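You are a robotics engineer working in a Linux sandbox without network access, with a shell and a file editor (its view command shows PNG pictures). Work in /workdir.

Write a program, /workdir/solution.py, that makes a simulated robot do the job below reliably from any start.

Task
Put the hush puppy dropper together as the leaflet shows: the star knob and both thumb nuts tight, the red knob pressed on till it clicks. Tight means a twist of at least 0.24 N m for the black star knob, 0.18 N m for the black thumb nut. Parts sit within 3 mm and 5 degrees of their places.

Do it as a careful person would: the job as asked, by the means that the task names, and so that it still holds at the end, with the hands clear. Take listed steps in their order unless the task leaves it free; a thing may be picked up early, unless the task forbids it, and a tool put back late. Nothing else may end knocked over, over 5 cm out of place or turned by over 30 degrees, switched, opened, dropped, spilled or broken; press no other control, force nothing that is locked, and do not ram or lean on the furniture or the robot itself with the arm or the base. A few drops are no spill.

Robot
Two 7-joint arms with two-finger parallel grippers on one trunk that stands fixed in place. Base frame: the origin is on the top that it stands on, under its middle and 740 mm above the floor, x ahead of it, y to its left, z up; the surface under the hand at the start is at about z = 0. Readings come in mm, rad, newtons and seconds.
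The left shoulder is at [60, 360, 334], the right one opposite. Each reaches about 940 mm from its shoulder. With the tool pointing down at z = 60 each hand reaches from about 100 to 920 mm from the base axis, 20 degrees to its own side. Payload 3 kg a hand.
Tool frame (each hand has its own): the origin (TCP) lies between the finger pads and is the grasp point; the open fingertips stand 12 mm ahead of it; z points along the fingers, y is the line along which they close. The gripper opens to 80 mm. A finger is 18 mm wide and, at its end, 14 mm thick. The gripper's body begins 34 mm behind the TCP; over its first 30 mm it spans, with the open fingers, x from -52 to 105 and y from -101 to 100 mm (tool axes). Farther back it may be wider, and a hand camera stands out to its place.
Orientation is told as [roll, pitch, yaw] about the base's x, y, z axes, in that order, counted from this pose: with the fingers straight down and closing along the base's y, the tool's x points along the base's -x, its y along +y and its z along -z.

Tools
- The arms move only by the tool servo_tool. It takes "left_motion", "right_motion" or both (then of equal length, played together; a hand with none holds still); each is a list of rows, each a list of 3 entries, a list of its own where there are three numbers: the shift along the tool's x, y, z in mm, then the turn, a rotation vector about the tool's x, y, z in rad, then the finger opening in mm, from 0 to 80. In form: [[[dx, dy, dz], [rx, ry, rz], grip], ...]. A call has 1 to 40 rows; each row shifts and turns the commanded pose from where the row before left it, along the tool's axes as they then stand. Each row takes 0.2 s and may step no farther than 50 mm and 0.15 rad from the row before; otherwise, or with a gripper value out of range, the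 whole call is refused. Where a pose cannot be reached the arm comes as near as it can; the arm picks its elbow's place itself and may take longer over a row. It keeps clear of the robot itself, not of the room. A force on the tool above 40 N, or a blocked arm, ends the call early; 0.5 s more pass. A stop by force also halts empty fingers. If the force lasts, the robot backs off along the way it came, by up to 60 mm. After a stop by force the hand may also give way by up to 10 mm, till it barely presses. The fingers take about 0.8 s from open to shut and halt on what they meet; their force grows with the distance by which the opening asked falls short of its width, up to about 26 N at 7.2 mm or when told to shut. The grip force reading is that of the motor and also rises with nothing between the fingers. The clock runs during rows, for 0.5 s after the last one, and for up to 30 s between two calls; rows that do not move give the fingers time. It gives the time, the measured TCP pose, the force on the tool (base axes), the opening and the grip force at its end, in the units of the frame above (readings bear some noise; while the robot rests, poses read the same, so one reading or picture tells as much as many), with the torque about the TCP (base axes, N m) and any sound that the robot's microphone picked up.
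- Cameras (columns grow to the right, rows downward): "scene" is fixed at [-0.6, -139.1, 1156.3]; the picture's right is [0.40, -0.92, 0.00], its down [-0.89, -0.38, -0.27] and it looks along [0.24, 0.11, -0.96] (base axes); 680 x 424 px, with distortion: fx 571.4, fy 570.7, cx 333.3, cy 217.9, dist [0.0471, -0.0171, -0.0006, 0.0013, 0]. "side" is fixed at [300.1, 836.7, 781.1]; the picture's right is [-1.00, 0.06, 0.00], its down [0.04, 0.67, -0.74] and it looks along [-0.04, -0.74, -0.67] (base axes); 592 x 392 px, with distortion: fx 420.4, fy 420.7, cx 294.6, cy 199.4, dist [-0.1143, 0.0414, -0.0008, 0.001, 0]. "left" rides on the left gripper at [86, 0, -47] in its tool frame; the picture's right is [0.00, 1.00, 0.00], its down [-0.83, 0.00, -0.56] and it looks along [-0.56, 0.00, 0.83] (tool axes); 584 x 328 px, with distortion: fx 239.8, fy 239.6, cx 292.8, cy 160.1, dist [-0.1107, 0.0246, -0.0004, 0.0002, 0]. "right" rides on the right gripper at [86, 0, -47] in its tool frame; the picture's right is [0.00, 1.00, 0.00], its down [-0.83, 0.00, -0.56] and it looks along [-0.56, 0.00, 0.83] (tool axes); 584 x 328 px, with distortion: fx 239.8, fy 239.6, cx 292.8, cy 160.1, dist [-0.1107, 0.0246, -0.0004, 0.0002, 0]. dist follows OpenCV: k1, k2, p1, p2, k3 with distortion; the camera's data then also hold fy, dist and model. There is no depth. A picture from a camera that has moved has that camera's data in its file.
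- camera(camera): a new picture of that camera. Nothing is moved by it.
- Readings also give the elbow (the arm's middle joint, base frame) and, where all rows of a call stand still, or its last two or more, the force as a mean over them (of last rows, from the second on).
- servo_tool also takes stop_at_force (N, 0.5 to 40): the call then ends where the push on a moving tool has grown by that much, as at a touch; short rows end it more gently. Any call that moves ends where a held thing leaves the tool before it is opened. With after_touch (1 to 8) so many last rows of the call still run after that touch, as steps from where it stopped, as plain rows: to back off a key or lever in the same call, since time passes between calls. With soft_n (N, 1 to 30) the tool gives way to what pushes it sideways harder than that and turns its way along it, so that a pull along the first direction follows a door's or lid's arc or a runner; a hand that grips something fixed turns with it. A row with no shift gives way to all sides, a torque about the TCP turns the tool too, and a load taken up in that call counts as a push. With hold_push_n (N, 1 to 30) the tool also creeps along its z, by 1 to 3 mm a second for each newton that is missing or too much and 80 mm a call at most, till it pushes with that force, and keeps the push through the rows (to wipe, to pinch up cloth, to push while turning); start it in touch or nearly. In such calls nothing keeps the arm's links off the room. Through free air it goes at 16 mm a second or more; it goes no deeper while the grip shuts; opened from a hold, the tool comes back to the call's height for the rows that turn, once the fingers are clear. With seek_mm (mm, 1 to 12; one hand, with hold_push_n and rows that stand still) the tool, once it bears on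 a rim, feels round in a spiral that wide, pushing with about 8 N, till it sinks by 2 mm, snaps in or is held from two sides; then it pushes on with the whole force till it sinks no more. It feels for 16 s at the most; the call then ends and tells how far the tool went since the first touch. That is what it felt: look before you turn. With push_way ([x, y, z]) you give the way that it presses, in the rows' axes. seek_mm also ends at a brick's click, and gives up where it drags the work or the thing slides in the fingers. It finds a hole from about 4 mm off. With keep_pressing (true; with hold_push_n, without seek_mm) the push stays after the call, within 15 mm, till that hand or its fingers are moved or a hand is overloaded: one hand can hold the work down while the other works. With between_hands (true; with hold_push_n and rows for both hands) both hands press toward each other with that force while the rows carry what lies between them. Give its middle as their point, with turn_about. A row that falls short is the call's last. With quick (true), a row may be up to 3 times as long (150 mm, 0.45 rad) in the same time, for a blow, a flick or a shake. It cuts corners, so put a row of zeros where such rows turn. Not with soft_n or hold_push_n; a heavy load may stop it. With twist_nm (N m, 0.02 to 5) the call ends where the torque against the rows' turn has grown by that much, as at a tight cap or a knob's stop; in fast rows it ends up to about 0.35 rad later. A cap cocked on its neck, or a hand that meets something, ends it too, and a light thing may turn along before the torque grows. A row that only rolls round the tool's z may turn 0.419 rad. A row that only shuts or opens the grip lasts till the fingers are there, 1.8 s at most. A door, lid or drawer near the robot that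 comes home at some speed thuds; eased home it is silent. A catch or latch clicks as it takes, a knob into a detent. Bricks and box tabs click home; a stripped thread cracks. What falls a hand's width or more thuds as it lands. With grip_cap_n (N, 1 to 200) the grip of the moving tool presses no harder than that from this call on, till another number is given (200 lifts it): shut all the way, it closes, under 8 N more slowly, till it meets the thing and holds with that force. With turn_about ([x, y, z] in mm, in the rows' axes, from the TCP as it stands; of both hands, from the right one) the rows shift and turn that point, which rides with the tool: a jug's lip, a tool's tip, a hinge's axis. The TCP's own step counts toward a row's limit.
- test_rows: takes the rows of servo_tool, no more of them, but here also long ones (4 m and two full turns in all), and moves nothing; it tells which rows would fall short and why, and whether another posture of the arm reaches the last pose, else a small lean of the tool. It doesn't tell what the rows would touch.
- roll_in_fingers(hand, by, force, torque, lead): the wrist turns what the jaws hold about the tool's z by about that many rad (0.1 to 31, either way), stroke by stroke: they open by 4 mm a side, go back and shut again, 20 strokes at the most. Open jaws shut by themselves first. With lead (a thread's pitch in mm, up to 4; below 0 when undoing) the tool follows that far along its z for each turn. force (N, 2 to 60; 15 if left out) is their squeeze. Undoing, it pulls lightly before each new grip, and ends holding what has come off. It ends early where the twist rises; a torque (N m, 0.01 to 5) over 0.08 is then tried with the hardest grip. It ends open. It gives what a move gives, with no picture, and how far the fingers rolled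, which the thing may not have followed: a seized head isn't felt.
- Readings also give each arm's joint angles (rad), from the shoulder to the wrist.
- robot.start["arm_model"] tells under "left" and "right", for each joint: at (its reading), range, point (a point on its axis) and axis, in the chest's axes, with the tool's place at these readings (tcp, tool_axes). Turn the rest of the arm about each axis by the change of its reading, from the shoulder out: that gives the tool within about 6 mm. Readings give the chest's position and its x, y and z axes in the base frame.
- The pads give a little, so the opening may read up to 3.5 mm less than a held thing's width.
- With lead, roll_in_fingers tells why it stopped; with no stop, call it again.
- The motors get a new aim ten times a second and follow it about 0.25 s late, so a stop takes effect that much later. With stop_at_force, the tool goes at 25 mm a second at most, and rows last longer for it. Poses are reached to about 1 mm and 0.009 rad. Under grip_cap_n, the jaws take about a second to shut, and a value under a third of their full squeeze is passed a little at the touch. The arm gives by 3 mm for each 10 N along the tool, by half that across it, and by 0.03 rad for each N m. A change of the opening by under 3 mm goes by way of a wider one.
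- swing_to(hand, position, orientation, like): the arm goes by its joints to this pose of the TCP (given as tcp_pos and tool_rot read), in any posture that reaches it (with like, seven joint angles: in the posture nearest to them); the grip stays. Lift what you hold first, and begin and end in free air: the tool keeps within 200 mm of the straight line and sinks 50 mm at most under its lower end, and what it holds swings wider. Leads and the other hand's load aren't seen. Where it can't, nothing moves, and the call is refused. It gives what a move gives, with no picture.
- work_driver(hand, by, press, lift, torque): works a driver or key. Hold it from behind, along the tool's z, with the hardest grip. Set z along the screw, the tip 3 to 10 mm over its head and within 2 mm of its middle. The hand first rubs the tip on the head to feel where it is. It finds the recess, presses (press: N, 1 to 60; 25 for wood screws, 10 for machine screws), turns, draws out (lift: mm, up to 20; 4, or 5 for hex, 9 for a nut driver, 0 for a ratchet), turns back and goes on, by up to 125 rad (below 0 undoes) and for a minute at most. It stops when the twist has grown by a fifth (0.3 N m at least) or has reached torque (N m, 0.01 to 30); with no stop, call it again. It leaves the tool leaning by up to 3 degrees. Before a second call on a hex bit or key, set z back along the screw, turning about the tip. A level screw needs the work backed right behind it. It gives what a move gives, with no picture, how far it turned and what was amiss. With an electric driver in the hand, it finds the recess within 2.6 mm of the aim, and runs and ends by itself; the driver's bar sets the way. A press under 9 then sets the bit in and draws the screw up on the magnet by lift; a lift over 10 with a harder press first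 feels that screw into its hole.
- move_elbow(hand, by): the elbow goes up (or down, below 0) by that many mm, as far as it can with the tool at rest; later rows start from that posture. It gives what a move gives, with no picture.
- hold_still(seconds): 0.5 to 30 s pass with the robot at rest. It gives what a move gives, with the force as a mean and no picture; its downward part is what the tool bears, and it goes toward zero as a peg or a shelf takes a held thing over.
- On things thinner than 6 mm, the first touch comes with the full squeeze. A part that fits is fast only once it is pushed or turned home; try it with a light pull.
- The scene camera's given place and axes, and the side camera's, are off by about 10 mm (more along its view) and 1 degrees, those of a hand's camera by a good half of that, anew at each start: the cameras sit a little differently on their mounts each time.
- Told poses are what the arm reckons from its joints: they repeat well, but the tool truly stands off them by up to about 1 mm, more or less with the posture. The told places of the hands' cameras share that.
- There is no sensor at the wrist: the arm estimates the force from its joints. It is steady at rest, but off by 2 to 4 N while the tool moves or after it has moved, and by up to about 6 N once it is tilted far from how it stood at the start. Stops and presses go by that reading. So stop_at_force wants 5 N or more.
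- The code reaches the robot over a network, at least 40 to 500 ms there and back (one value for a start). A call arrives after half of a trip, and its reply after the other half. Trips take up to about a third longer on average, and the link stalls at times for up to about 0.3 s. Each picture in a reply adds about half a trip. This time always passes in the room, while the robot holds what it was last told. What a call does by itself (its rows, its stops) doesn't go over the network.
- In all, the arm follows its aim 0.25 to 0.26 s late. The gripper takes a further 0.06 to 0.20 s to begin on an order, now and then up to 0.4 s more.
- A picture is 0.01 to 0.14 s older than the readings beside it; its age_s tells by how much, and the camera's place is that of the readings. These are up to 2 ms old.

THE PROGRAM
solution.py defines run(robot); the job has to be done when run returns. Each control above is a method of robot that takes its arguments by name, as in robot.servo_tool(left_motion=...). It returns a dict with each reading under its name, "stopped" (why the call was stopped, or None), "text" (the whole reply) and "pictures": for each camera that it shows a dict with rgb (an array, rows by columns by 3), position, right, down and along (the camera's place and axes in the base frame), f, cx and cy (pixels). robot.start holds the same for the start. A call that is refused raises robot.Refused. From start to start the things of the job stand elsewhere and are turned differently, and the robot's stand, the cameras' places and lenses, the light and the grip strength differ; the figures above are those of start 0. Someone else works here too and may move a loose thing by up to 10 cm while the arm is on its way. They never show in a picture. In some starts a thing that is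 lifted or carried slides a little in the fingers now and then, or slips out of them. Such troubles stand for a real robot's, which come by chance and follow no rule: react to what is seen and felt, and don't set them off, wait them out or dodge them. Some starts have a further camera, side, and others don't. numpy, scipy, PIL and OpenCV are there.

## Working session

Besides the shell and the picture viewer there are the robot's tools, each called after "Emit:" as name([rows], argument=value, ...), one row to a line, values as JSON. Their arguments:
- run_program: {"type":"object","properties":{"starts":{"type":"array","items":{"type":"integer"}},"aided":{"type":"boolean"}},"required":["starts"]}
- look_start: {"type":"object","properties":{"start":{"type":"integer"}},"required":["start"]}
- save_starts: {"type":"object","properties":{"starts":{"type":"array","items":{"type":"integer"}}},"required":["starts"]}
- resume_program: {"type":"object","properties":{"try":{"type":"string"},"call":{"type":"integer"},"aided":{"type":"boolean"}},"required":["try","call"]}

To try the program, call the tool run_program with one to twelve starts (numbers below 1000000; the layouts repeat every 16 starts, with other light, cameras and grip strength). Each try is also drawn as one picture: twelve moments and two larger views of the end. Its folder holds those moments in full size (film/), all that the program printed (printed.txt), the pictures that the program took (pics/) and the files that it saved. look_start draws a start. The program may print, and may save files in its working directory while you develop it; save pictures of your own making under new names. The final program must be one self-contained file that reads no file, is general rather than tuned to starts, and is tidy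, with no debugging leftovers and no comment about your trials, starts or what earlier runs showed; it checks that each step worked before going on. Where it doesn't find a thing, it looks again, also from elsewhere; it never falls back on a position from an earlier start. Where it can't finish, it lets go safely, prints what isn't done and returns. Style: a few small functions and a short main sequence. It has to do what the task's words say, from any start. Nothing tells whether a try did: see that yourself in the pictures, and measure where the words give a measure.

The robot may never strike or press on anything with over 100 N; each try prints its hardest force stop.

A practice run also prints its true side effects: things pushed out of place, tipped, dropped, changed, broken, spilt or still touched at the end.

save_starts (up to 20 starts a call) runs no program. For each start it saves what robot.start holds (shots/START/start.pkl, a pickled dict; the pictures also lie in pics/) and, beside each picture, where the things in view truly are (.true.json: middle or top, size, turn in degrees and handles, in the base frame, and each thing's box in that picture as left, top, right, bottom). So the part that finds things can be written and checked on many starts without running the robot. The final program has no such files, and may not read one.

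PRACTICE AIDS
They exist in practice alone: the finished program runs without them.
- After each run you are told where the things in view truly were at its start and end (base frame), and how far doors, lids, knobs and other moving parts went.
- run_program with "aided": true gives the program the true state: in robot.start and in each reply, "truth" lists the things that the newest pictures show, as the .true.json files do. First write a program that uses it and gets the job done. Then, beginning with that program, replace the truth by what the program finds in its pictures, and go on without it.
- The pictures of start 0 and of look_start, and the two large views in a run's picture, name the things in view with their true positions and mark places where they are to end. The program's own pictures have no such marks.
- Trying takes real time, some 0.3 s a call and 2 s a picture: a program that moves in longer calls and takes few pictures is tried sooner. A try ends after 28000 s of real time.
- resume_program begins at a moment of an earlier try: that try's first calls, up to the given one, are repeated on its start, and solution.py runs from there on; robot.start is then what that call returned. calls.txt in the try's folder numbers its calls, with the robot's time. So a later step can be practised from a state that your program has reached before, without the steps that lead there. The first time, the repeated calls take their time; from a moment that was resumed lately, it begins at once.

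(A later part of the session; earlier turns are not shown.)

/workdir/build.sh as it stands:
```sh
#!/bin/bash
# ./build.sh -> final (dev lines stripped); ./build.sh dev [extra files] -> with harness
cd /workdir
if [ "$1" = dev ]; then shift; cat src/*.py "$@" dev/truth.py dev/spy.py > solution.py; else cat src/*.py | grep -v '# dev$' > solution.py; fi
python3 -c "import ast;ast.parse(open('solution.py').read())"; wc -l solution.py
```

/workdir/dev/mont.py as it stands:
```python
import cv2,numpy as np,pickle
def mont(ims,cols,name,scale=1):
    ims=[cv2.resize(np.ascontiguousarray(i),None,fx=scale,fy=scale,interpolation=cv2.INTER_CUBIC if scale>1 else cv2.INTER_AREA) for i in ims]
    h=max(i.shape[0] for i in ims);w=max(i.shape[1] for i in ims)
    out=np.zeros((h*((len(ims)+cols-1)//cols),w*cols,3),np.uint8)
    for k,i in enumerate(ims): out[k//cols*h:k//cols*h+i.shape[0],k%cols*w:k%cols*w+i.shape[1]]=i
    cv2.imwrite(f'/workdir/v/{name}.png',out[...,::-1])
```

```bash
cd /workdir && cat src/50_arm.py src/60_plan.py
```

```text
# ---------------------------------------------------------------- the arms

class Arm:
    """One arm with its gripper and camera. load is the held part, posed in the tool's frame."""

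    def __init__(self, robot, side, readings):
        self.robot, self.side, self.readings = robot, side, readings
        self.mount, self.opening, self.load = MOUNT, 80.0, None
        model = readings["arm_model"][side]
        chest = frame(np.transpose(readings["chest axes"]), readings["chest position"])
        self.zero, self.limits = np.array(model["at"]), np.transpose(model["range"])
        self.points, self.axes = apply(chest, model["point"]), unit(model["axis"] @ chest[:3, :3].T)
        self.zero_pose = chest @ frame(np.transpose(model["tool_axes"]), model["tcp"])

    def chain(self, joints):
        """For rows of joint angles: the tool poses, and each joint's point and axis."""
        pose, points, axes = np.tile(np.eye(4), (len(joints), 1, 1)), [], []
        for angle, point, axis in zip((joints - self.zero).T, self.points, self.axes):
            points.append(pose[:, :3, :3] @ point + pose[:, :3, 3])
            axes.append(pose[:, :3, :3] @ axis)
            pose = pose @ turn(angle[:, None] * axis, point)
        return pose @ self.zero_pose, np.stack(points, 1), np.stack(axes, 1)

    def postures(self, goals):
        """Elbow-up joint angles for tool poses, and their strain: infinite where out of reach."""
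        wrist = goals[:, :3, 3] - 200 * goals[:, :3, 2] - self.points[0]
        bearing = np.arctan2(wrist[:, 1], wrist[:, 0])
        yaw = np.arctan2(-goals[:, 1, 0] - goals[:, 0, 1], goals[:, 1, 1] - goals[:, 0, 0])
        joints, middle = np.tile([0, 0, 0, 2.3, 0, 0.85, 0], (len(goals), 1)), self.limits[:, 6].mean()
        joints[:, 0] = self.axes[0, 2] * bearing
        joints[:, 6] = (self.axes[0, 2] * (bearing - yaw) - middle + np.pi) % (2 * np.pi) + middle - np.pi
        for _ in range(40):
            pose, points, axes = self.chain(joints)
            error = np.hstack([(goals - pose)[:, :3, 3], 250 * turn_vector(goals @ inverse(pose))])
            effect = np.concatenate([np.cross(axes, pose[:, None, :3, 3] - points), 250 * axes], 2)
            step = effect @ np.linalg.solve(effect.transpose(0, 2, 1) @ effect + 400 * np.eye(6), error[..., None])
            step = step[..., 0] / np.maximum(abs(step).max(1) / 0.25, 1)
            joints = np.clip(joints + step, self.limits[0] + 0.1, self.limits[1] - 0.1)
        spare = np.minimum(joints - self.limits[0], self.limits[1] - joints)
        strain = np.exp(-spare / 0.15).sum(1) + np.exp(-(joints[:, 3] - 0.6) / 0.2) + 0.3 * joints[:, 2] ** 2
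        return joints, np.where(norm(error, axis=1) < 1, strain, np.inf)

    def links(self, joints):
        """Points along the upper arm, forearm and wrist."""
        corners = self.chain(joints)[1][:, [1, 3, 4, 6]]
        return np.concatenate(np.linspace(corners[:, :-1], corners[:, 1:], 6), 1)

    def reading(self, name):
        return np.array(self.readings[f"{self.side}_{name}"], float)

    @property
    def pose(self):
        return frame(Rotation.from_euler("xyz", self.reading("tool_rot")).as_matrix(), self.reading("tcp_pos")) @ DOWN

    @property
    def width(self):
        return float(self.reading("gripper_width"))

    def call(self, tool, **arguments):
        reply = getattr(self.robot, tool)(**arguments)
        self.readings.update(reply)
        return reply

    def rows(self, poses):
        changes = inverse([self.pose, *poses[:-1]]) @ poses
        return [[change[:3, 3].tolist(), turn_vector(change).tolist(), self.opening] for change in changes]

    def servo(self, poses, **options):
        return self.call("servo_tool", **{f"{self.side}_motion": self.rows(poses)}, **options)

    def can_follow(self, *goals):
        return "every row is in reach" in self.call("test_rows", **{f"{self.side}_motion": self.rows(goals)})["text"]

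    def glide(self, *goals, step=35):
        """Moves through free air, straight from goal to goal."""
        poses = np.concatenate([steps(start, end, step, 0.12) for start, end in zip((self.pose, *goals), goals)])
        for first in range(0, len(poses), 40):
            if stop := self.servo(poses[first:first + 40])["stopped"]:
                raise Setback(f"the {self.side} hand was stopped ({stop})")

    def feel(self, goal, force=6):
        """Moves straight and slowly; tells whether a touch ended the move."""
        return bool(self.servo(steps(self.pose, goal, 4, 0.05), stop_at_force=force)["stopped"])

    def push(self, force, rows=5, **options):
        """Presses straight down with this force."""
        return self.servo([self.pose] * rows, hold_push_n=force, push_way=(-self.pose[2, :3]).tolist(), **options)

    def swing(self, goal):
        orientation = Rotation.from_matrix((goal @ DOWN)[:3, :3]).as_euler("xyz")
        reply = self.call("swing_to", hand=self.side, position=goal[:3, 3].tolist(),
                          orientation=orientation.tolist(), like=self.postures(goal[None])[0][0].tolist())
        if reply["stopped"]:
            raise Setback(f"the {self.side} arm was stopped ({reply['stopped']})")

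    def grip(self, opening, force=200):
        self.opening = float(np.clip(opening, 0, 80))
        self.servo([self.pose] * 3, grip_cap_n=force)

    def look(self):
        self.call("hold_still", seconds=0.5)
        picture = self.call("camera", camera=self.side)["pictures"][self.side]
        return View(picture, self.pose, self.width, self.mount)


# ---------------------------------------------------------------- free space

def hand_boxes(width, opening):
    """The hand's half on tool +y as boxes: lower and upper corners, and the gap wanted round each."""
    inner, outer = width / 2, opening / 2
    boxes = np.array([(-9.5, inner, -9, 9.5, outer + 15, 10.5, 3), (-11, inner, -17, 11, outer + 22, -9, 4),
                      (-12, inner + 6, -34, 12, outer + 27, -17, 4), (-32, 0, -110, 32, 103, -34, 8),
                      (-52, 0, -95, 105, 22, -34, 8), (-55, 0, -210, 55, 55, -110, 20)])
    return boxes[:, :3], boxes[:, 3:6], boxes[:, 6]


def hand_gaps(boxes, tool, points):
    """The distances of points from the hand, in units of the wanted gap."""
    low, high, wanted = boxes
    local = (points - tool[:3, 3]) @ tool[:3, :3]
    local[:, 1] = abs(local[:, 1])
    near = (local[:, 2] < 22) & (local[:, 1] < 130) & (abs(local[:, 0] - 20) < 120)
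    gaps, local = np.full(len(points), 9.0), local[near, None]
    gaps[near] = (norm(local - np.clip(local, low, high), axis=2) / wanted).min(1)
    return gaps


def gap_cost(gaps):
    return 2 * np.exp(-2 * np.maximum(gaps, 0)) + BLOCKED * (gaps < 0.15)


def column(x, y, radii, heights):
    levels = np.arange(10, heights[-1], 15)
    return turned(*zip(np.interp(levels, heights, radii), levels), at=(x, y)).reshape(-1, 3)


BLOCKED = 100
TRUNK = np.vstack([column(0, 0, (50, 48, 0), (0, 130, 165)), column(-60, 0, (26, 26), (0, 800)),
                   *[column(60, y, (78, 60, 65, 105, 105, 60), (0, 140, 220, 290, 370, 410)) for y in (360, -360)]])


class Room:
    """What is known of the table: loose and seated parts, the boards, and space not seen to be free."""

    def __init__(self):
        self.loose, self.seated, self.fixtures = [], [], []
        self.floor, self.bare = np.zeros(TABLE.shape[:2]), np.zeros(TABLE.shape[:2], bool)
        self.unseen, self.risk = np.zeros((0, 3)), np.zeros(0)

    def things(self, without=None):
        return [part for part in self.loose + self.seated + self.fixtures if part is not without]

    def chart(self, views):
        """Maps the boards and the bare table, and clears the space through which they were seen."""
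        outlines = [part.skin for part in self.loose + self.seated]
        patches, _ = ndimage.label(top_view(views, "ground", 4, outlines) > 0.6)
        self.bare = ndimage.binary_fill_holes(patches == np.bincount(patches[patches > 0]).argmax())
        yellow = ndimage.binary_opening(self.bare * top_view(views, "yellow", 8, outlines) > 0.5, iterations=2)
        patches, count = ndimage.label(ndimage.binary_dilation(yellow, iterations=5))
        self.floor[:] = 0
        for label in range(1, count + 1):
            cv2.fillConvexPoly(self.floor, cv2.convexHull(np.argwhere((yellow * patches).T == label)), 8)
        cells = TABLE[::3, ::3][~self.bare[::3, ::3], None] + np.arange(20, 280, 15)[:, None] * Z
        free = np.zeros(cells.shape[:2], bool)
        for view in views:
            ground = cv2.morphologyEx(view.colours["ground"] * view.clear, cv2.MORPH_OPEN, np.ones((7, 7)))
            landing = view.eye + (cells - view.eye) * view.eye[2] / np.maximum(view.eye - cells, 1)[..., 2:]
            free |= (self.lookup(self.bare, landing) > 0) & (sample(ground, view.project(cells)) > 128)
        self.unseen, marks = cells[free.cumsum(1) == 0], landmarks(views)
        marks = marks[self.lookup(self.bare, marks) == 0]
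        beneath = (marks[:, None] - np.arange(10, 280, 15)[:, None] * Z).reshape(-1, 3)
        self.risk = 0.004 + 0.3 * np.exp(-self.unseen[:, 2] / 30) + 3 * (cKDTree(beneath).query(self.unseen)[0] < 18)

    @staticmethod
    def lookup(chart, points):
        return sample(chart.astype(np.float32), (points - TABLE[0, 0])[..., 1::-1] / CELL)

    def obstacles(self, without=None):
        return np.vstack([TRUNK, *[part.skin for part in self.things(without)]])

    def crowding(self, tools, width, opening, without=None):
        """A cost for each tool pose that grows as the hand nears anything."""
        boxes = low, high, wanted = hand_boxes(width, opening)
        corners = np.array([np.where(pick, low, high) * (1, side, 1) for *pick, side in product(*[(0, 1)] * 3, (1, -1))])
        middle, spread = tools[:, :3, 3].mean(0), norm(np.ptp(tools[:, :3, 3], axis=0)) + 260
        solid, near = self.obstacles(without), norm(self.unseen - middle, axis=1) < spread
        solid, unseen, risk, costs = solid[norm(solid - middle, axis=1) < spread], self.unseen[near], self.risk[near], []
        for tool in tools:
            placed = apply(tool, corners)
            gap = ((placed[..., 2] - self.lookup(self.floor, placed)) / wanted).min()
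            costs.append(gap_cost(2 * gap))
            if costs[-1] < BLOCKED:
                costs[-1] += gap_cost(hand_gaps(boxes, tool, solid).min(initial=9))
                costs[-1] += risk[hand_gaps(boxes, tool, unseen) < 1].sum()
        return np.array(costs)

    def distance_to_tall(self, spots, without):
        cloud = np.vstack([self.obstacles(without), self.unseen])
        return cKDTree(cloud[cloud[:, 2] > 45, :2]).query(spots[:, :2])[0]

    def free_spots(self, radius, without):
        """Places on the table or a board with this much level, empty room round them."""
        empty = self.bare & (ndimage.morphological_gradient(self.floor, 3) == 0)
        spots = (TABLE + self.floor[..., None] * Z)[ndimage.distance_transform_edt(empty) * CELL > min(radius, 50)]
        return spots[cKDTree(self.obstacles(without)[:, :2]).query(spots[:, :2])[0] > radius]


# ---------------------------------------------------------------- grasps

class Hold:
    """A way of gripping a kind of part.

    places lists (point, closing direction, cost) in the part's frame, depths how far the TCP may stay
    behind such a point. The fingers come with the opening and close to the width with at most the force.
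    """

    def __init__(self, kind, places, depths, width, opening, force=200):
        self.kind, self.places, self.depths = kind, places, depths
        self.width, self.opening, self.force = width, float(opening), force

    @cached_property
    def grasps(self):
        """The tool poses in the part's frame, and their costs."""
        boxes, found = hand_boxes(self.width + 6, self.opening), []
        for (point, closing, cost), tilt, depth in product(self.places, angles(24) - np.pi, self.depths):
            along = X if abs(closing[2]) > 0.5 else -Z
            pose = frame(np.column_stack([np.cross(closing, along), closing, along]), point)
            pose = pose @ turn(tilt * Y) @ shift(-depth * Z)
            if hand_gaps(boxes, pose, SHAPES[self.kind].skin).min() > 0.1 and (along[2] or abs(tilt) < 0.1):
                found.append((pose, cost + 2 * abs(tilt) + 0.15 * abs(depth - self.depths[0])))
        return [np.array(column) for column in zip(*found)]


def across(*heights):
    return [((0, 0, height), X, 0.4 * rank) for rank, height in enumerate(heights)]


def both_ways(places):
    return [(point, sign * closing, cost) for point, closing, cost in places for sign in (1, -1)]


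def radial(radius, height, middle, turns):
    ways = [apply(turn((middle + angle) * Z), X) for angle in turns]
    return both_ways([(radius * way + height * Z, way, abs(angle)) for way, angle in zip(ways, turns)])


HOLDS = [
    Hold("cup", across(18), (0, 5), 55.6, 68),
    Hold("arm", both_ways([((0, y, 9), X, abs(y - 44) / 15) for y in (34, 44, 58, 72)]), (4.5, 7), 35.8, 48),
    Hold("arm", both_ways([((x, 0, 9), Y, 4) for x in (-39, 39)]), (4.5, 7), 19.6, 30),
    Hold("star knob", radial(1.3, 20, 0, [0]), (0, 5, 9), 33.3, 44),
    Hold("star knob", both_ways([((0, 0, 20), apply(turn(a * Z), X), 3) for a in (-0.21, 0.21)]), (0, 5, 9), 33.3, 44),
    Hold("nozzle", across(39), (9, 5, 0), 46, 57),
    Hold("ring", across(2.5), (8,), 47, 58, 5),
    Hold("hopper", radial(50.5, 68, np.pi / 2, (0, 0.35, -0.35, 0.7, -0.7, 0.95, -0.95)), (0, 5), 3, 22),
    Hold("plunger", across(104), (0, 4, 7), 12, 32),
    Hold("spring", across(27, 20), (5, 0), 19.4, 31),
    Hold("spring", [((0, 0, 16.2), Z, 3)], (4, 7, 10), 32.5, 43, 4),
    Hold("bridge", [((x, 0, 5), Y, abs(x) / 20) for x in (0, 18, -18)], (8,), 24, 38),
    Hold("thumb nut", across(9), (5, 7, 9, 11), 27.6, 38),
    Hold("red knob", across(22.4), (0, 4), 32, 43),
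]
SYMMETRY = {"arm": 1, "hopper": 2, "bridge": 2, "star knob": 5}
UPRIGHT_ONLY = ("star knob", "thumb nut", "red knob")
STAND_OFF = 80
PARKS = {"left": shift((290, 660, 390)) @ turn(0.9 * Z) @ DOWN, "right": shift((340, -385, 440)) @ DOWN}
Plan = namedtuple("Plan", "cost arm hold pose grasp direct")


def spins(kind):
    """The turns about its own axis that leave a part as it was."""
    return turn(np.outer(angles(SYMMETRY.get(kind, 24)), Z))


# ---------------------------------------------------------------- planning

class Planner:
    """Chooses arms, grasps and ways through the room."""

    def __init__(self, arms, room):
        self.arms, self.room = arms, room
        self.parks = {arm: PARKS[arm.side] for arm in arms}
        self.parked = {arm: np.vstack([arm.links(arm.postures(park[None])[0])[0],
                                       apply(park, [(0, 60, -60), (0, -60, -60), (50, 0, -60), (0, 0, -30)])])
                       for arm, park in self.parks.items()}

    def other(self, arm):
        return self.arms[arm is self.arms[0]]

    def strain(self, arm, tools):
        """A cost for each tool pose from the arm's joint limits and the room that its links need."""
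        joints, costs = arm.postures(tools)
        links, obstacles = arm.links(joints), self.room.obstacles()
        obstacles = obstacles[norm((obstacles - arm.points[0])[:, :2], axis=1) > 110]
        for cloud, distance in ((obstacles[::5], 62), (self.parked[self.other(arm)], 120)):
            gaps = cKDTree(cloud).query(links, distance_upper_bound=200)[0].min(1) - distance
            costs += gap_cost(gaps / 25)
        return costs

    def effort(self, arm, hold, tools, without):
        """A cost for each tool pose of going there, gripping or letting go, and leaving again."""
        shape, tools = tools.shape[:-2], tools.reshape(-1, 4, 4)
        costs = np.where(lean(tools) > np.pi / 2, 0.0, np.inf)
        for poses, share in ((tools, 1), (tools @ shift(-STAND_OFF * Z), 0.3), (shift(50 * Z) @ tools, 0.3)):
            for measure in (lambda some: self.strain(arm, some),
                            lambda some: self.room.crowding(some, hold.width, hold.opening, without)):
                if (possible := costs < BLOCKED).any():
                    more = measure(poses[possible])
                    costs[possible] += np.where(more < BLOCKED, share * more, np.inf)
        return costs.reshape(shape)

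    def seating(self, arm, hold, grasps, seat, without=None):
        """For each grasp: the cost of seating the part with it, and the part's best pose on the seat."""
        targets = seat @ spins(hold.kind)
        costs = np.full((len(grasps), len(targets)), np.inf)
        usable = (lean(grasps) > (np.pi - 0.15 if hold.kind in UPRIGHT_ONLY else 1.8))
        costs[usable] = self.effort(arm, hold, targets @ grasps[usable, None], without)
        return costs.min(1), targets[costs.argmin(1)]

    def fitter(self, part, seat):
        """The least cost of seating a part that lies handy, and the arm that has it."""
        hold = next(hold for hold in HOLDS if hold.kind == part.kind)
        grasps, costs = (column[hold.grasps[1] < 1.9] for column in hold.grasps)
        return min(((min(20, *self.seating(arm, hold, grasps, seat, part)[0] + costs), arm) for arm in self.arms),
                   key=lambda option: option[0])

    def resting(self, arm, hold, grasps, part, fitter):
        """For each grasp: the cost of putting the part down for the fitting arm, and its best pose there."""
        spots, targets, prices = self.room.free_spots(part.shape.radius + 22, part), [np.eye(4)], [np.inf]
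        distances = [norm((spots - place)[:, :2], axis=1) for place in (arm.points[0], fitter.points[0], part.centre)]
        awkward = ((distances[0] - 470) / 300) ** 4 + ((distances[1] - 470) / 160) ** 4 + 2 * (distances[2] < 60)
        awkward += 3 * np.exp(-(self.room.distance_to_tall(spots, part) / 90) ** 2)
        leans = [] if part.kind == "plunger" else [0]
        if lean(part.pose) > 1.2:
            leans += [lean(part.pose), max(lean(part.pose) - 1.9, 0.3)]
        for _ in range(min(4, len(spots))):
            spot, price = spots[awkward.argmin()], awkward.min()
            awkward[norm(spots - spot, axis=1) < 70] += 10
            for attitude in attitudes(np.degrees(leans), 12):
                resting = Part(part.kind, attitude)
                targets.append(shift(spot - (*resting.centre[:2], resting.skin[:, 2].min() - 0.5)) @ attitude)
                prices.append(price + 4 * np.sqrt(lean(attitude)))
        costs = self.effort(arm, hold, np.array(targets) @ grasps[:, None], part) + prices
        return costs.min(1), np.array(targets)[costs.argmin(1)]

    def picks(self, arm, hold, grasps, part, avoid):
        """For each grasp: the cost of picking the part up with it, and the part's pose that goes with it."""
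        poses = part.pose @ spins(part.kind)
        if part.kind in REVERSIBLE:
            poses = np.concatenate([poses, poses @ turn(np.pi * X, part.shape.centre)])
        tools = poses @ grasps[:, None]
        costs = self.effort(arm, hold, tools, part) + 0.5 * (np.pi - lean(tools)) ** 2
        for failed in avoid:
            change = inverse(failed.pose @ failed.grasp) @ tools
            costs += 4 * (failed.arm is arm) * (norm(change[..., :3, 3], axis=-1) < 20) * (change.trace(0, 2, 3) > 3.8)
        return costs.min(1), poses[costs.argmin(1)]

    def choose(self, part, seat, avoid):
        """The best plan for picking a part up: to seat it directly or else to put it down handier first."""
        least, fitter = self.fitter(part, seat)
        holds, plans = [hold for hold in HOLDS if hold.kind == part.kind], []
        for hold, limit in [(holds[0], 1.9), *product(holds, [np.inf])]:
            grasps, costs = (column[hold.grasps[1] < limit] for column in hold.grasps)
            for arm in self.arms:
                picks, poses = self.picks(arm, hold, grasps, part, avoid)
                direct, staged = np.full((2, len(grasps)), np.inf)
                able = picks < BLOCKED
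                direct[able] = (picks + costs)[able] + self.seating(arm, hold, grasps[able], seat, part)[0]
                if limit == np.inf and picks.min() + least + 3 < min([BLOCKED, *direct] + [plan.cost for plan in plans]):
                    few = np.argsort(picks + costs / 2)[:min(12, able.sum())]
                    staged[few] = (picks + costs / 2)[few] + self.resting(arm, hold, grasps[few], part, fitter)[0] + least + 3
                best = np.minimum(direct, staged).argmin()
                plans.append(Plan(min(direct[best], staged[best]), arm, hold, poses[best], grasps[best], direct[best] < staged[best]))
            if min(plan.cost for plan in plans) < least + 3:
                break
        plan = min(plans, key=lambda option: option.cost)
        print("choose", part.kind, plan.arm.side, "total %.1f" % plan.cost, "direct" if plan.direct else "STAGED", "fitter", fitter.side, "%.1f" % least, "tilt %.0f world %.0f" % (np.degrees(np.pi - lean(plan.grasp)), np.degrees(np.pi - lean(plan.pose @ plan.grasp))), plan.grasp[:3, 3].round())  # dev
        if not plan.cost < BLOCKED:
            raise Setback(f"no hand can get at the {part.kind}")
        return plan

    def way_cost(self, arm, ways):
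        """A cost for each of several ways, which are rows of tool poses."""
        tools = ways.reshape(-1, 4, 4)
        costs = self.strain(arm, tools) + self.room.crowding(tools, 0, max(arm.width, arm.opening) + 10)
        if arm.load:
            tree = cKDTree(self.room.obstacles())
            costs += [gap_cost(tree.query(apply(tool, arm.load.skin[:300]), distance_upper_bound=30)[0].min() / 8 - 0.4)
                      for tool in tools]
        jumps = abs(np.diff(arm.postures(tools)[0].reshape(len(ways), -1, 7), axis=1)).max((1, 2))
        return costs.reshape(len(ways), -1)[:, 1:].mean(1) + np.where(jumps > 1, np.inf, 0)

    def is_free(self, arm, goal):
        return self.way_cost(arm, between(arm.pose, goal, np.linspace(0, 1, 9))[None])[0] < 4 and arm.can_follow(goal)

    def way_up(self, arm, pose):
        """A pose above everything on the table that lies on a free straight line from this one."""
        hanging = pose[2, 3] - apply(pose, arm.load.skin if arm.load else [15 * Z])[:, 2].min()
        tallest = max([170] + [part.skin[:, 2].max() for part in self.room.things()])
        rise = min(tallest + 70 + max(hanging, 40), 390) - pose[2, 3]
        if rise < 15:
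            return pose
        righted = pose @ turn(np.cross(Z, -pose[2, :3]) / 2)
        for reach, ends in ((0, [pose]), (90, [pose, righted])):
            tops = [shift((*offset, rise)) @ end for offset in circle(reach, angles(8 if reach else 1)) for end in ends]
            costs = self.way_cost(arm, np.array([between(pose, top, np.linspace(0, 1, 9)) for top in tops]))
            if costs.min() < 1:
                break
        return tops[costs.argmin()]

    def cruise(self, arm, goal):
        """Swings the arm to a pose high up; where that is refused, the tool takes the way in rows."""
        try:
            arm.swing(goal)
        except arm.robot.Refused:
            ends = arm.reading("joint angles"), arm.postures(goal[None])[0][0]
            way = [*arm.chain(np.linspace(*ends, 6)[1:-1])[0], goal]
            if not arm.can_follow(*way):
                raise Setback(f"the {arm.side} arm finds no way") from None
            arm.glide(*way)

    def travel(self, arm, goal):
        """Takes a hand to a pose in free air: straight if that is short and free, else over everything."""
        other = self.other(arm)
        if goal is not self.parks[arm] and norm(other.pose - self.parks[other]) > 10:
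            self.travel(other, self.parks[other])
        change = abs(arm.postures(goal[None])[0][0] - arm.reading("joint angles")).max()
        if not (change < 0.7 and self.is_free(arm, goal)):
            start, over = self.way_up(arm, arm.pose), self.way_up(arm, goal)
            if norm(start - arm.pose) > 1:
                arm.glide(start)
            self.cruise(arm, over)
        if norm(goal - arm.pose) > 3:
            arm.glide(goal)
```

```bash
cd /workdir && cat src/70_work.py; cat dev/truth.py dev/spy.py dev/lib.py
```

```text
# ---------------------------------------------------------------- the work

def view_pose(x, y, heading, slant, distance=390):
    """The tool pose from which the camera looks at a place on the table, slanted towards the heading."""
    pose = turn(heading * Z) @ turn((0.6 - slant) * Y) @ DOWN
    return shift((x, y, 0) - apply(pose @ MOUNT, distance * Z)) @ pose


SURVEY = {
    "left": [(330, 480, 0, 0), (320, 560, 1.3, 0.35), (330, 250, 0.9, 0.3), (450, 150, -0.3, 0.5),
             (400, 480, -0.7, 0.3), (400, 400, -1.6, 0), (200, 100, -1, 0), (230, 150, -2.8, 0.6)],
    "right": [(330, -360, 0, 0), (320, -330, -1.2, 0.45), (450, -80, 0.3, 0.5), (420, -250, 1.6, 0),
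              (200, 0, 1, 0), (280, 230, 1.6, 0.45), (230, -150, 2.8, 0.6)],
}

# A part goes to this place in the frame of the part that bears it; it first meets the assembly this far above.
Step = namedtuple("Step", "kind bearer place entry release", defaults=[0])
STEPS = [
    Step("cup", "stand", (0, 0, 16), 5),
    Step("arm", "stand", (0, 0, 88), 16),
    Step("star knob", "stand", (0, 105, 104), 13),
    Step("nozzle", "arm", (0, 0, -18), 34),
    Step("ring", "nozzle", (0, 0, 42), 14),
    Step("hopper", "arm", (0, 0, 29), 15),
    Step("plunger", "hopper", (0, 0, -10), 20),
    Step("spring", "plunger", (0, 0, 60), 68, 8),
    Step("bridge", "hopper", (0, 0, 80), 39),
    Step("thumb nut", "hopper", (70, 0, 90), 13),
    Step("thumb nut", "hopper", (-70, 0, 90), 13),
    Step("red knob", "plunger", (0, 0, 116), 12),
]
TIGHT = {"star knob": 0.24, "thumb nut": 0.18}


class Workshop:
    """The robot at work."""

    def __init__(self, robot):
        readings = dict(robot.start)
        self.arms, self.room = [Arm(robot, side, readings) for side in ("left", "right")], Room()
        self.planner = Planner(self.arms, self.room)
        self.travel = self.planner.travel

    def tour(self, arm, poses):
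        views = []
        for pose in poses:
            try:
                self.travel(arm, pose)
                views.append(arm.look())
            except Setback as setback:
                print(f"A view was left out: {setback}")
        return views

    def survey(self):
        """Looks over the whole table, calibrates the cameras and finds the parts that are still needed."""
        views = []
        for arm in self.arms:
            seen = self.tour(arm, [view_pose(*view) for view in SURVEY[arm.side]])
            if arm.mount is MOUNT:
                arm.mount = calibrate(seen)
                print("mount", arm.side, arm.mount[:3, 3]); keep("mount", arm.side, arm.mount)  # dev
            views += [View(view.picture, view.tool, view.opening, arm.mount) for view in seen]
        self.room.loose = []
        self.find_missing(views)
        self.add_pegs()
        self.room.chart(views)

    def find_missing(self, views):
        room, needed = self.room, ["stand"] + [step.kind for step in STEPS]
        for kind in LOOKS:
            for _ in range(needed.count(kind) - sum(part.kind == kind for part in room.things())):
                for score, part in find(kind, views, room.loose + room.seated)[:1]:
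                    print("found", kind, "%.2f" % score, versus(part))  # dev
                    if score > 0.72 * LOOKS[kind].sure:
                        (room.seated if kind == "stand" else room.loose).append(part)

    def add_pegs(self):
        """The yellow pegs hardly show on their board, so they are placed by the parts that sit on them."""
        origins = {part.kind: part.pose[:3, 3] for part in self.room.loose}
        if not self.room.fixtures and {"ring", "plunger"} <= set(origins):
            x, y, _ = origins["plunger"] - origins["ring"]
            if abs(np.hypot(x, y) - np.hypot(85, 80)) < 5:
                heading = np.arctan2(y, x) - np.arctan2(80, 85)
                self.room.fixtures.append(Part("pegs", shift((*origins["ring"][:2], 8)) @ turn(heading * Z)))

    def bearer(self, step):
        return next(part for part in self.room.seated if part.kind == step.bearer)

    def seat(self, step, height=0):
        return self.bearer(step).pose @ shift(step.place + height * Z)

    def look_round(self, arm, spread):
        """Pictures from both sides of the hand's pose, and last from the pose itself."""
        home, views = arm.pose, []
        sideways = unit(home[:3, 1] * (1, 1, 0))
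        for way in (sideways, -sideways, np.cross(sideways, Z), np.cross(Z, sideways)):
            goal = shift(spread * (way + 0.3 * Z)) @ home
            if len(views) < 2 and self.planner.is_free(arm, goal):
                arm.glide(goal)
                views.append(arm.look())
        arm.glide(home)
        return views + [arm.look()]

    def approach(self, step, avoid):
        """Brings a hand close to a loose part and measures it there; gives the part and the plan for it."""
        for _ in range(4):
            if not any(part.kind == step.kind for part in self.room.loose):
                self.survey()
            part = next((part for part in self.room.loose if part.kind == step.kind), None)
            if part is None:
                raise Setback(f"the {step.kind} is not to be seen")
            plan = self.planner.choose(part, self.seat(step, step.release), avoid)
            avoid.append(plan)
            plan.arm.opening = 80.0
            self.travel(plan.arm, plan.pose @ plan.grasp @ shift(-STAND_OFF * Z))
            views, others = self.look_round(plan.arm, 60), self.room.things(part)
            seen = settle(Part(part.kind, plan.pose), views, others, (10, 6, 4, 3, 2))
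            print("seen", part.kind, "%.2f" % likeness(seen, views, others), seen.centre - part.centre, versus(seen)); keep("seen", seen.kind, seen.pose)  # dev
            if likeness(seen, views, others) < 0.65 * LOOKS[part.kind].sure:
                self.room.loose.remove(part)
                self.find_missing(views)
            else:
                moved, part.pose = norm(seen.skin - Part(part.kind, plan.pose).skin, axis=1).max(), seen.pose
                if moved < 6:
                    return part, plan
            avoid.pop()
        raise Setback(f"the {step.kind} is not where it seemed to be")

    def pick_up(self, part, plan):
        arm, hold, tool = plan.arm, plan.hold, part.pose @ plan.grasp
        arm.opening = hold.opening
        if not arm.can_follow(tool):
            raise Setback(f"the {part.kind} is out of reach")
        arm.glide(tool @ shift(-35 * Z), step=12)
        if arm.feel(tool @ shift(-8 * Z)) or arm.feel(tool) and norm(arm.pose - tool) > 4:
            raise Setback(f"the fingers met something on their way to the {part.kind}")
        print("at grasp", (inverse(tool) @ arm.pose)[:3, 3])  # dev
        arm.grip(0, hold.force)
        print("gripped", arm.width, arm.reading("grasp_force"), arm.reading("ft_force"))  # dev
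        if not hold.width - 6 < arm.width < hold.width + 4:
            raise Setback(f"the fingers missed the {part.kind}")
        arm.load = part.moved(inverse(arm.pose))
        arm.load = arm.load.moved(shift(-(inverse(arm.pose) @ tool)[1, 3] * Y))
        self.room.loose.remove(part)
        arm.glide(shift(50 * Z) @ arm.pose, step=10)
        self.measure_load(arm, [arm.look()])

    def measure_load(self, arm, views):
        """Measures how the part sits in the fingers."""
        views = [View(view.picture, np.eye(4), view.opening, arm.mount) for view in views]
        load = arm.load.moved(fit([arm.load], views, (5, 0.5, 5, 0.01, 0.2, 0.01), reaches=(14, 9, 6, 4, 3)))
        print("load loose", load.centre - arm.load.centre, np.degrees(turn_vector(load.pose @ inverse(arm.load.pose))), "%.2f -> %.2f" % (support([arm.load], views), support([load], views)), versus(load.moved(arm.pose)))  # dev
        if norm(load.skin - arm.load.skin, axis=1).max() < 2:
            load = arm.load.moved(fit([arm.load], views, (0.5, 0.3, 0.3, 0.005, 0.015, 0.005), reaches=(5, 3, 3)))
        keep("load", load.kind, arm.pose @ load.pose)  # dev
        arm.load = load

    def measure_assembly(self, step, views):
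        seated, bearer = self.room.seated, self.bearer(step)
        change = fit(seated, views, (5, 5, 2, 1e-4, 1e-4, 0.05), reaches=(8, 5, 3, 2))
        print("assembly", apply(change, bearer.centre) - bearer.centre, np.degrees(turn_vector(change))[2].round(2))  # dev
        for part in seated:
            part.pose = change @ part.pose
        slack = (2, 2, 0.3, 0.05, 0.05, 1e-4) if bearer.kind == "plunger" else (0.5, 0.5, 0.2, 1e-4, 1e-4, 0.005)
        change = fit([bearer], views, slack, self.room.things(bearer), (4, 3, 2))
        print("  bearer", apply(change, bearer.centre) - bearer.centre, np.degrees(turn_vector(change)), "%.2f" % support([bearer.moved(change)], views, self.room.things(bearer)), versus(bearer.moved(change)))  # dev
        bearer.pose = change @ bearer.pose
        keep("assembly", [(p.kind, p.pose) for p in seated])  # dev

    def let_go(self, arm, hold):
        """Opens the fingers, backs off and gives the part as it then lies."""
        part, arm.load = arm.load.moved(arm.pose), None
        self.room.loose.insert(0, part)
        arm.grip(hold.opening)
        arm.glide(arm.pose @ shift(-STAND_OFF * Z), step=12)
        arm.opening = 80.0
        return part

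    def put_down(self, arm, hold, step):
        part = arm.load.moved(arm.pose)
        _, fitter = self.planner.fitter(part, self.seat(step, step.release))
        cost, target = self.planner.resting(arm, hold, inverse(arm.load.pose)[None], part, fitter)
        print("put down", cost, target[0][:3, 3], np.degrees(lean(target[0])))  # dev
        if not cost[0] < BLOCKED:
            raise Setback(f"there is no room to put the {arm.load.kind} down")
        self.travel(arm, shift(50 * Z) @ target[0] @ inverse(arm.load.pose))
        self.measure_load(arm, [arm.look()])
        arm.glide(shift(12 * Z) @ target[0] @ inverse(arm.load.pose))
        arm.feel(shift(-4 * Z) @ target[0] @ inverse(arm.load.pose), 5)
        self.let_go(arm, hold)

    def insert(self, arm, hold, step):
        """Lowers the held part onto its place."""
        cost, target = self.planner.seating(arm, hold, inverse(arm.load.pose)[None], self.seat(step, step.release))
        if not cost[0] < BLOCKED:
            raise Setback(f"the {step.kind} cannot be seated as it is held")
        spin = inverse(self.seat(step, step.release)) @ target[0]

        def above(height):
            return self.seat(step, height) @ spin @ inverse(arm.load.pose)

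        self.travel(arm, above(step.entry + (100 if step.kind == "plunger" else 40)))
        views = self.look_round(arm, 45)
        self.measure_load(arm, views[-1:])
        self.measure_assembly(step, views)
        arm.glide(above(step.entry + 14), step=15)
        arm.glide(above(step.entry + 6), step=4)
        print("hover", (arm.pose - above(step.entry + 6))[:3, 3], arm.reading("ft_force")); arm.look(); keep("hover", step.kind, arm.pose @ arm.load.pose)  # dev
        arm.feel(above(step.release or -3))
        print("felt", (arm.pose - above(0))[:3, 3], arm.reading("ft_force"))  # dev
        if (arm.pose - above(step.release))[2, 3] > 2:
            reply = arm.push(10, seek_mm=3)
            print("sought", (arm.pose - above(0))[:3, 3], arm.reading("ft_force"), said(reply))  # dev
        if step.kind in TIGHT:
            for _ in range(4):
                reply = arm.call("roll_in_fingers", hand=arm.side, by=31, torque=1.4 * TIGHT[step.kind], lead=1.25)
                print("rolled", (arm.pose - above(0))[:3, 3], arm.reading("ft_force"), said(reply))  # dev
                if reply["stopped"]:
                    break
        if step.kind == "red knob":
            reply = arm.push(25, 10)
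            print("pressed", (arm.pose - above(0))[:3, 3], arm.reading("ft_force"), said(reply))  # dev

    def confirm(self, arm, step, part):
        views, others = self.look_round(arm, 50), self.room.things(part)
        self.measure_assembly(step, views)
        part.pose = settle(part, views, others).pose
        print("seated", part.kind, (inverse(self.seat(step)) @ part.pose)[:3, 3], "%.2f" % likeness(part, views, others), versus(part)); keep("seated", part.kind, part.pose)  # dev
        self.room.loose.remove(part)
        self.room.seated.append(part)

    def assemble(self, step):
        avoid = []
        for _ in range(3):
            part, plan = self.approach(step, avoid)
            self.pick_up(part, plan)
            if plan.direct:
                self.insert(plan.arm, plan.hold, step)
                return self.confirm(plan.arm, step, self.let_go(plan.arm, plan.hold))
            self.put_down(plan.arm, plan.hold, step)


def run(robot):
    workshop = Workshop(robot)
    workshop.survey()
    for step in STEPS:
        print("=====", step.kind)  # dev
        workshop.assemble(step)

_NAMES={'dropper stand':'stand','white drip cup':'cup','hopper arm':'arm','white nozzle':'nozzle','red sealing ring':'ring','batter hopper':'hopper','valve plunger':'plunger','valve spring':'spring','teal bridge':'bridge','black star knob':'star knob','black thumb nut':'thumb nut','red lift knob':'red knob'}
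_MID={'stand':(0,35,58.5),'arm':(0,49.5,22),'cup':(0,0,13),'nozzle':(0,0,28),'ring':(0,0,2.5),'hopper':(0,0,51.5),'plunger':(0,0,64),'spring':(0,0,16.2),'bridge':(0,0,5),'star knob':(0,0,14),'thumb nut':(0,0,7),'red knob':(0,0,18.6)}
def truthparts(things):
    out=[]
    for t in things:
        if t['name'] in _NAMES:
            k=_NAMES[t['name']]; p=Part(k,shift(t['centre'])@turn(Z*np.radians(t.get('yaw',0)))@shift(-np.array(_MID[k]))); p.tilt=t.get('tilt',0); p.mid=np.array(t['centre'],float); out.append(p)
    return out
_TRUTH=[None]
def versus(part):
    s=f"at {part.pose[:3,3].round(1)} lean {np.degrees(lean(part.pose)):.1f}"
    P=[p for p in truthparts(_TRUTH[0] or []) if p.kind==part.kind]
    if P:
        m=apply(part.pose,_MID[part.kind]); p=min(P,key=lambda p:norm(p.mid-m)); s+=f" | err {(m-p.mid).round(1)} tilt {p.tilt:.0f}"
    return s
def said(reply):
    return ' / '.join(l for l in reply['text'].split('\n') if not l.startswith(('left','right','chest','time_s')))[:400]
def keep(*a):
    if '_NOW' in globals():
        with open('keep.pkl','ab') as f: _pk.dump((_NOW[0],*a),f)


# ---- dev harness
import pickle as _pk, time as _tm, traceback as _tb, builtins as _bi
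np.set_printoptions(precision=2, suppress=True, linewidth=220)
_LF = None
_NOW = [0, 0.0]
def print(*a):
    global _LF
    if _LF is None: _LF = open('log.txt', 'w')
    _LF.write(f'[{_NOW[0]} {_NOW[1]:.0f}] ' + ' '.join(map(str, a)) + '\n'); _LF.flush()
class _Spy:
    def __init__(s, robot):
        s._r = robot; s.start = robot.start; s.Refused = robot.Refused; s._f = open('calls.pkl', 'wb'); s.truth = robot.start.get('truth')
        s._put('start', {}, robot.start)
    def _put(s, name, k, r):
        if isinstance(r, dict):
            if r.get('truth'):
                s.truth = r['truth']; names = {t['name'] for t in s.truth}; _TRUTH[0] = [t for t in (_TRUTH[0] or []) if t['name'] not in names] + s.truth
            r = dict(r); r['pictures'] = {c: {a: b for a, b in p.items() if a != 'rgb'} for c, p in r.get('pictures', {}).items()}
        _pk.dump((name, k, r), s._f); s._f.flush()
    def __getattr__(s, name):
        def f(**k):
            _NOW[0] += 1
            try: r = getattr(s._r, name)(**k)
            except s.Refused as e:
                s._put(name, k, str(e)); print('REFUSED', name, str(e)[:90], np.round(k.get('position', 0))); raise
            _NOW[1] = r.get('time_s', _NOW[1])
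            if r.get('stopped'): print('STOP', name, r['stopped'][:150])
            s._put(name, k, r); return r
        return f
def run(robot, _run=run):
    t, c = _tm.time(), _tm.process_time()
    try: _run(_Spy(robot))
    except Exception: print(_tb.format_exc()); _bi.print(_tb.format_exc()[-100:])
    import resource
    print('END wall', round(_tm.time() - t), 'cpu', round(_tm.process_time() - c), 'MB', resource.getrusage(0).ru_maxrss // 1024)
import glob,pickle,sys,json,time,os
sys.path.insert(0,'/workdir/dev')
for _f in sorted(glob.glob('/workdir/src/*.py')): exec(compile(open(_f).read(),_f,'exec'))
from mont import mont
np.set_printoptions(precision=2,suppress=True,linewidth=200)
exec(open('/workdir/dev/truth.py').read())
def toolpose(st,h): return frame(Rotation.from_euler('xyz',st[h+'_tool_rot']).as_matrix(),st[h+'_tcp_pos'])@DOWN
def campose(p): return frame(Rotation.from_matrix(np.column_stack([p['right'],p['down'],p['along']])).as_matrix(),p['position'])
def calls(run):
    f=open(f'/workdir/runs/{run}/calls.pkl','rb'); out=[]
    while True:
        try: out.append(pickle.load(f))
        except Exception: return out
def rawviews(run,cam=False):
    C=calls(run); fs=[f for f in sorted(glob.glob(f'/workdir/runs/{run}/pics/*.png'),key=lambda f:int(f.split('/')[-1].split('_')[0])) if '/000_' not in f]
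    fs=fs[-sum(n=='camera' for n,k,r in C):]
    V=[]
    for i,(n,k,r) in enumerate(C):
        if isinstance(r,dict) and 'left_tcp_pos' in r: st=r
        if n=='camera':
            h=k['camera']; p=dict(r['pictures'][h]); f=fs.pop(0); assert h in f; p['rgb']=cv2.imread(f)[...,::-1].copy()
            v=View(p,campose(p)@inverse(MOUNT) if cam else toolpose(st,h),st[h+'_gripper_width'],MOUNT); v.side=h; v.call=i; V.append(v)
    return V
def loadviews(run,cam=False,n=14):
    V=rawviews(run,cam); fn=f'/workdir/runs/{run}/mount{int(cam)}.pkl'
    if os.path.exists(fn): M=pickle.load(open(fn,'rb'))
    else:
        M={h:calibrate([v for v in V if v.side==h][:n]) for h in {v.side for v in V}}
        pickle.dump(M,open(fn,'wb'))
    out=[]
    for v in V:
        w=View(v.picture,v.tool,v.opening,M[v.side]); w.side=v.side; w.call=v.call; out.append(w)
    return out
def overlay(v,parts,others=(),size=300,margin=1.15,crop=None):
    px=v.project(np.concatenate([p.skin for p in (crop or parts)])); c=(px.min(0)+px.max(0))/2; r=min(max(np.ptp(px,axis=0).max()/2*margin,12),300); s=size/2/r
    M=np.array([[s,0,size/2-s*c[0]],[0,s,size/2-s*c[1]]])
    im=cv2.warpAffine((255*(v.rgb/255.)**.75).astype(np.uint8),M,(size,size),flags=cv2.INTER_CUBIC)
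    for p in parts:
        for q in v.outline(p,[*parts,*others])[1]: cv2.circle(im,tuple(np.round((q*s+M[:,2])*8).astype(int).tolist()),6,(0,255,0),-1,cv2.LINE_AA,3)
    return im
def shottruth(start):
    T={}
    for f in glob.glob(f'/workdir/shots/*/pics/*.true.json'):
        if int(f.split('/')[3])%16==start%16:
            for t in json.load(open(f))['things']:
                if 'centre' in t and not any(n==t['name'] and norm(np.subtract(c,t['centre']))<12 for n,c in T): T[t['name'],tuple(t['centre'])]=t
    return list(T.values())
def desc(P):
    return f"{P[:3,3].round(1)} lean {np.degrees(lean(P)):.1f} yaw {np.degrees(np.arctan2(P[1,0],P[0,0])):.1f}"
```

```bash
cd /workdir && ./build.sh dev && ls v runs | head -80
```

```text
1357 solution.py
runs:
003_start0
004_start13
004_start7
005_start13
006_start13
007_start0
007_start1
007_start11
007_start12
007_start13
007_start15
007_start3
007_start4
007_start5
007_start7
007_start8
007_start9
008_start11
008_start13

v:
a.png
b.png
lf0.png
lf1.png
lf2.png
sc0.png
sc1.png
sc2.png
sc3.png
```

Emit:
run_program(starts=[11,2], aided=true)

```text
start 11: the program ran to its end; ended at 503 s after 290 calls; force stops 1, the hardest at 40 N; side effects: none; picture: runs/009_start11/film.png
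truly, at the start (base frame, mm): dropper stand middle [374.0, 145.0, 59.0], turned -91.0 degrees; white drip cup middle [226.0, 32.0, 21.0], turned 167.0 degrees; hopper arm middle [259.0, 311.0, 30.0], turned -94.0 degrees; white nozzle middle [128.0, -179.0, 28.0], turned 107.0 degrees; red sealing ring middle [360.0, -80.0, 19.0], turned -90.0 degrees; batter hopper middle [453.0, 319.0, 60.0], turned 87.0 degrees; valve plunger middle [445.0, 0.0, 72.0], turned -90.0 degrees; valve spring middle [95.0, 27.0, 16.0], turned 0.0 degrees; teal bridge middle [310.0, -85.0, 21.0], turned -90.0 degrees; black star knob middle [421.0, -72.0, 22.0], turned 10.0 degrees; black thumb nut middle [346.0, -278.0, 7.0], turned -175.0 degrees; black thumb nut middle [137.0, -261.0, 7.0], turned 137.0 degrees; red lift knob middle [277.0, -205.0, 27.0], turned 96.0 degrees; dropper leaflet middle [608.0, -72.0, 133.0], turned -92.0 degrees; blue napkin middle [480.0, -443.0, 25.0], its own corners [[474.0, -481.0, 5.0], [546.0, -498.0, 11.0], [532.0, -482.0, 34.0], [450.0, -382.0, 5.0]], 23% lying open; yellow peg board middle [350.0, -85.0, 14.0], turned -90.0 degrees
truly, at the end (base frame, mm): dropper stand middle [374.0, 145.0, 59.0], turned -91.0 degrees; white drip cup middle [339.0, 146.0, 29.0], turned -28.0 degrees; hopper arm middle [389.0, 145.0, 110.0], turned -91.0 degrees; white nozzle middle [341.0, 146.0, 98.0], turned 62.0 degrees; red sealing ring middle [353.0, -82.0, 19.0], turned -105.0 degrees; batter hopper middle [453.0, 319.0, 60.0], turned 87.0 degrees; valve plunger middle [445.0, 0.0, 72.0], turned -90.0 degrees; valve spring middle [95.0, 27.0, 16.0], turned 0.0 degrees; teal bridge middle [310.0, -85.0, 21.0], turned -90.0 degrees; black star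 knob middle [444.0, 144.0, 118.0], turned 52.0 degrees; black thumb nut middle [346.0, -278.0, 7.0], turned -175.0 degrees; black thumb nut middle [137.0, -261.0, 7.0], turned 137.0 degrees; red lift knob middle [277.0, -205.0, 27.0], turned 96.0 degrees; yellow peg board middle [350.0, -85.0, 14.0], turned -90.0 degrees; dropper leaflet middle [608.0, -72.0, 133.0], turned -92.0 degrees; red napkin middle [296.0, -440.0, 26.0], its own corners [[309.0, -447.0, 14.0], [371.0, -493.0, 14.0], [275.0, -428.0, 43.0], [189.0, -378.0, 1.0]], 30% lying open
ed in row 5 (right hand): the held thing left the tool; the commanded pose is now the measured one)

start 2: the program ran to its end; ended at 518 s after 289 calls; force stops 0; side effects: none; picture: runs/009_start2/film.png
truly, at the start (base frame, mm): dropper stand middle [353.0, 197.0, 59.0], turned -92.0 degrees; white drip cup middle [100.0, 21.0, 13.0], turned -44.0 degrees; hopper arm middle [350.0, 353.0, 30.0], turned 77.0 degrees; white nozzle middle [242.0, -128.0, 36.0], turned 171.0 degrees; red sealing ring middle [360.0, -30.0, 19.0], turned -90.0 degrees; batter hopper middle [380.0, 556.0, 60.0], turned -27.0 degrees; valve plunger middle [445.0, 50.0, 72.0], turned -90.0 degrees; valve spring middle [399.0, -130.0, 24.0], turned -115.0 degrees; teal bridge middle [310.0, -35.0, 21.0], turned -90.0 degrees; black star knob middle [302.0, -224.0, 14.0], turned -174.0 degrees; black thumb nut middle [184.0, 156.0, 7.0], turned 52.0 degrees; black thumb nut middle [234.0, -214.0, 7.0], turned -111.0 degrees; red lift knob middle [462.0, -241.0, 19.0], turned 105.0 degrees; dropper leaflet middle [609.0, -48.0, 133.0], turned -87.0 degrees; blue napkin middle [480.0, -392.0, 25.0], its own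 corners [[474.0, -430.0, 5.0], [546.0, -447.0, 11.0], [532.0, -431.0, 34.0], [450.0, -332.0, 5.0]], 23% lying open; white linen tray middle [400.0, -412.0, 13.0], turned 0.0 degrees
truly, at the end (base frame, mm): dropper stand middle [354.0, 197.0, 59.0], turned -92.0 degrees; white drip cup middle [319.0, 198.0, 29.0], turned 71.0 degrees; hopper arm middle [368.0, 196.0, 110.0], turned -92.0 degrees; white nozzle middle [319.0, 197.0, 98.0], turned -10.0 degrees; red sealing ring middle [360.0, -29.0, 19.0], turned -86.0 degrees; batter hopper middle [380.0, 556.0, 60.0], turned -27.0 degrees; valve plunger middle [445.0, 50.0, 72.0], turned -90.0 degrees; valve spring middle [399.0, -130.0, 24.0], turned -115.0 degrees; teal bridge middle [310.0, -35.0, 21.0], turned -90.0 degrees; black star knob middle [423.0, 195.0, 118.0], turned -98.0 degrees; black thumb nut middle [184.0, 156.0, 7.0], turned 52.0 degrees; black thumb nut middle [234.0, -214.0, 7.0], turned -111.0 degrees; red lift knob middle [462.0, -241.0, 19.0], turned 105.0 degrees; yellow peg board middle [350.0, -35.0, 14.0], turned -90.0 degrees; dropper leaflet middle [609.0, -48.0, 133.0], turned -87.0 degrees; red napkin middle [296.0, -389.0, 26.0], its own corners [[309.0, -397.0, 14.0], [371.0, -443.0, 14.0], [275.0, -377.0, 43.0], [189.0, -328.0, 1.0]], 30% lying open
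ed in row 6 (right hand): the held thing left the tool; the commanded pose is now the measured one)
```

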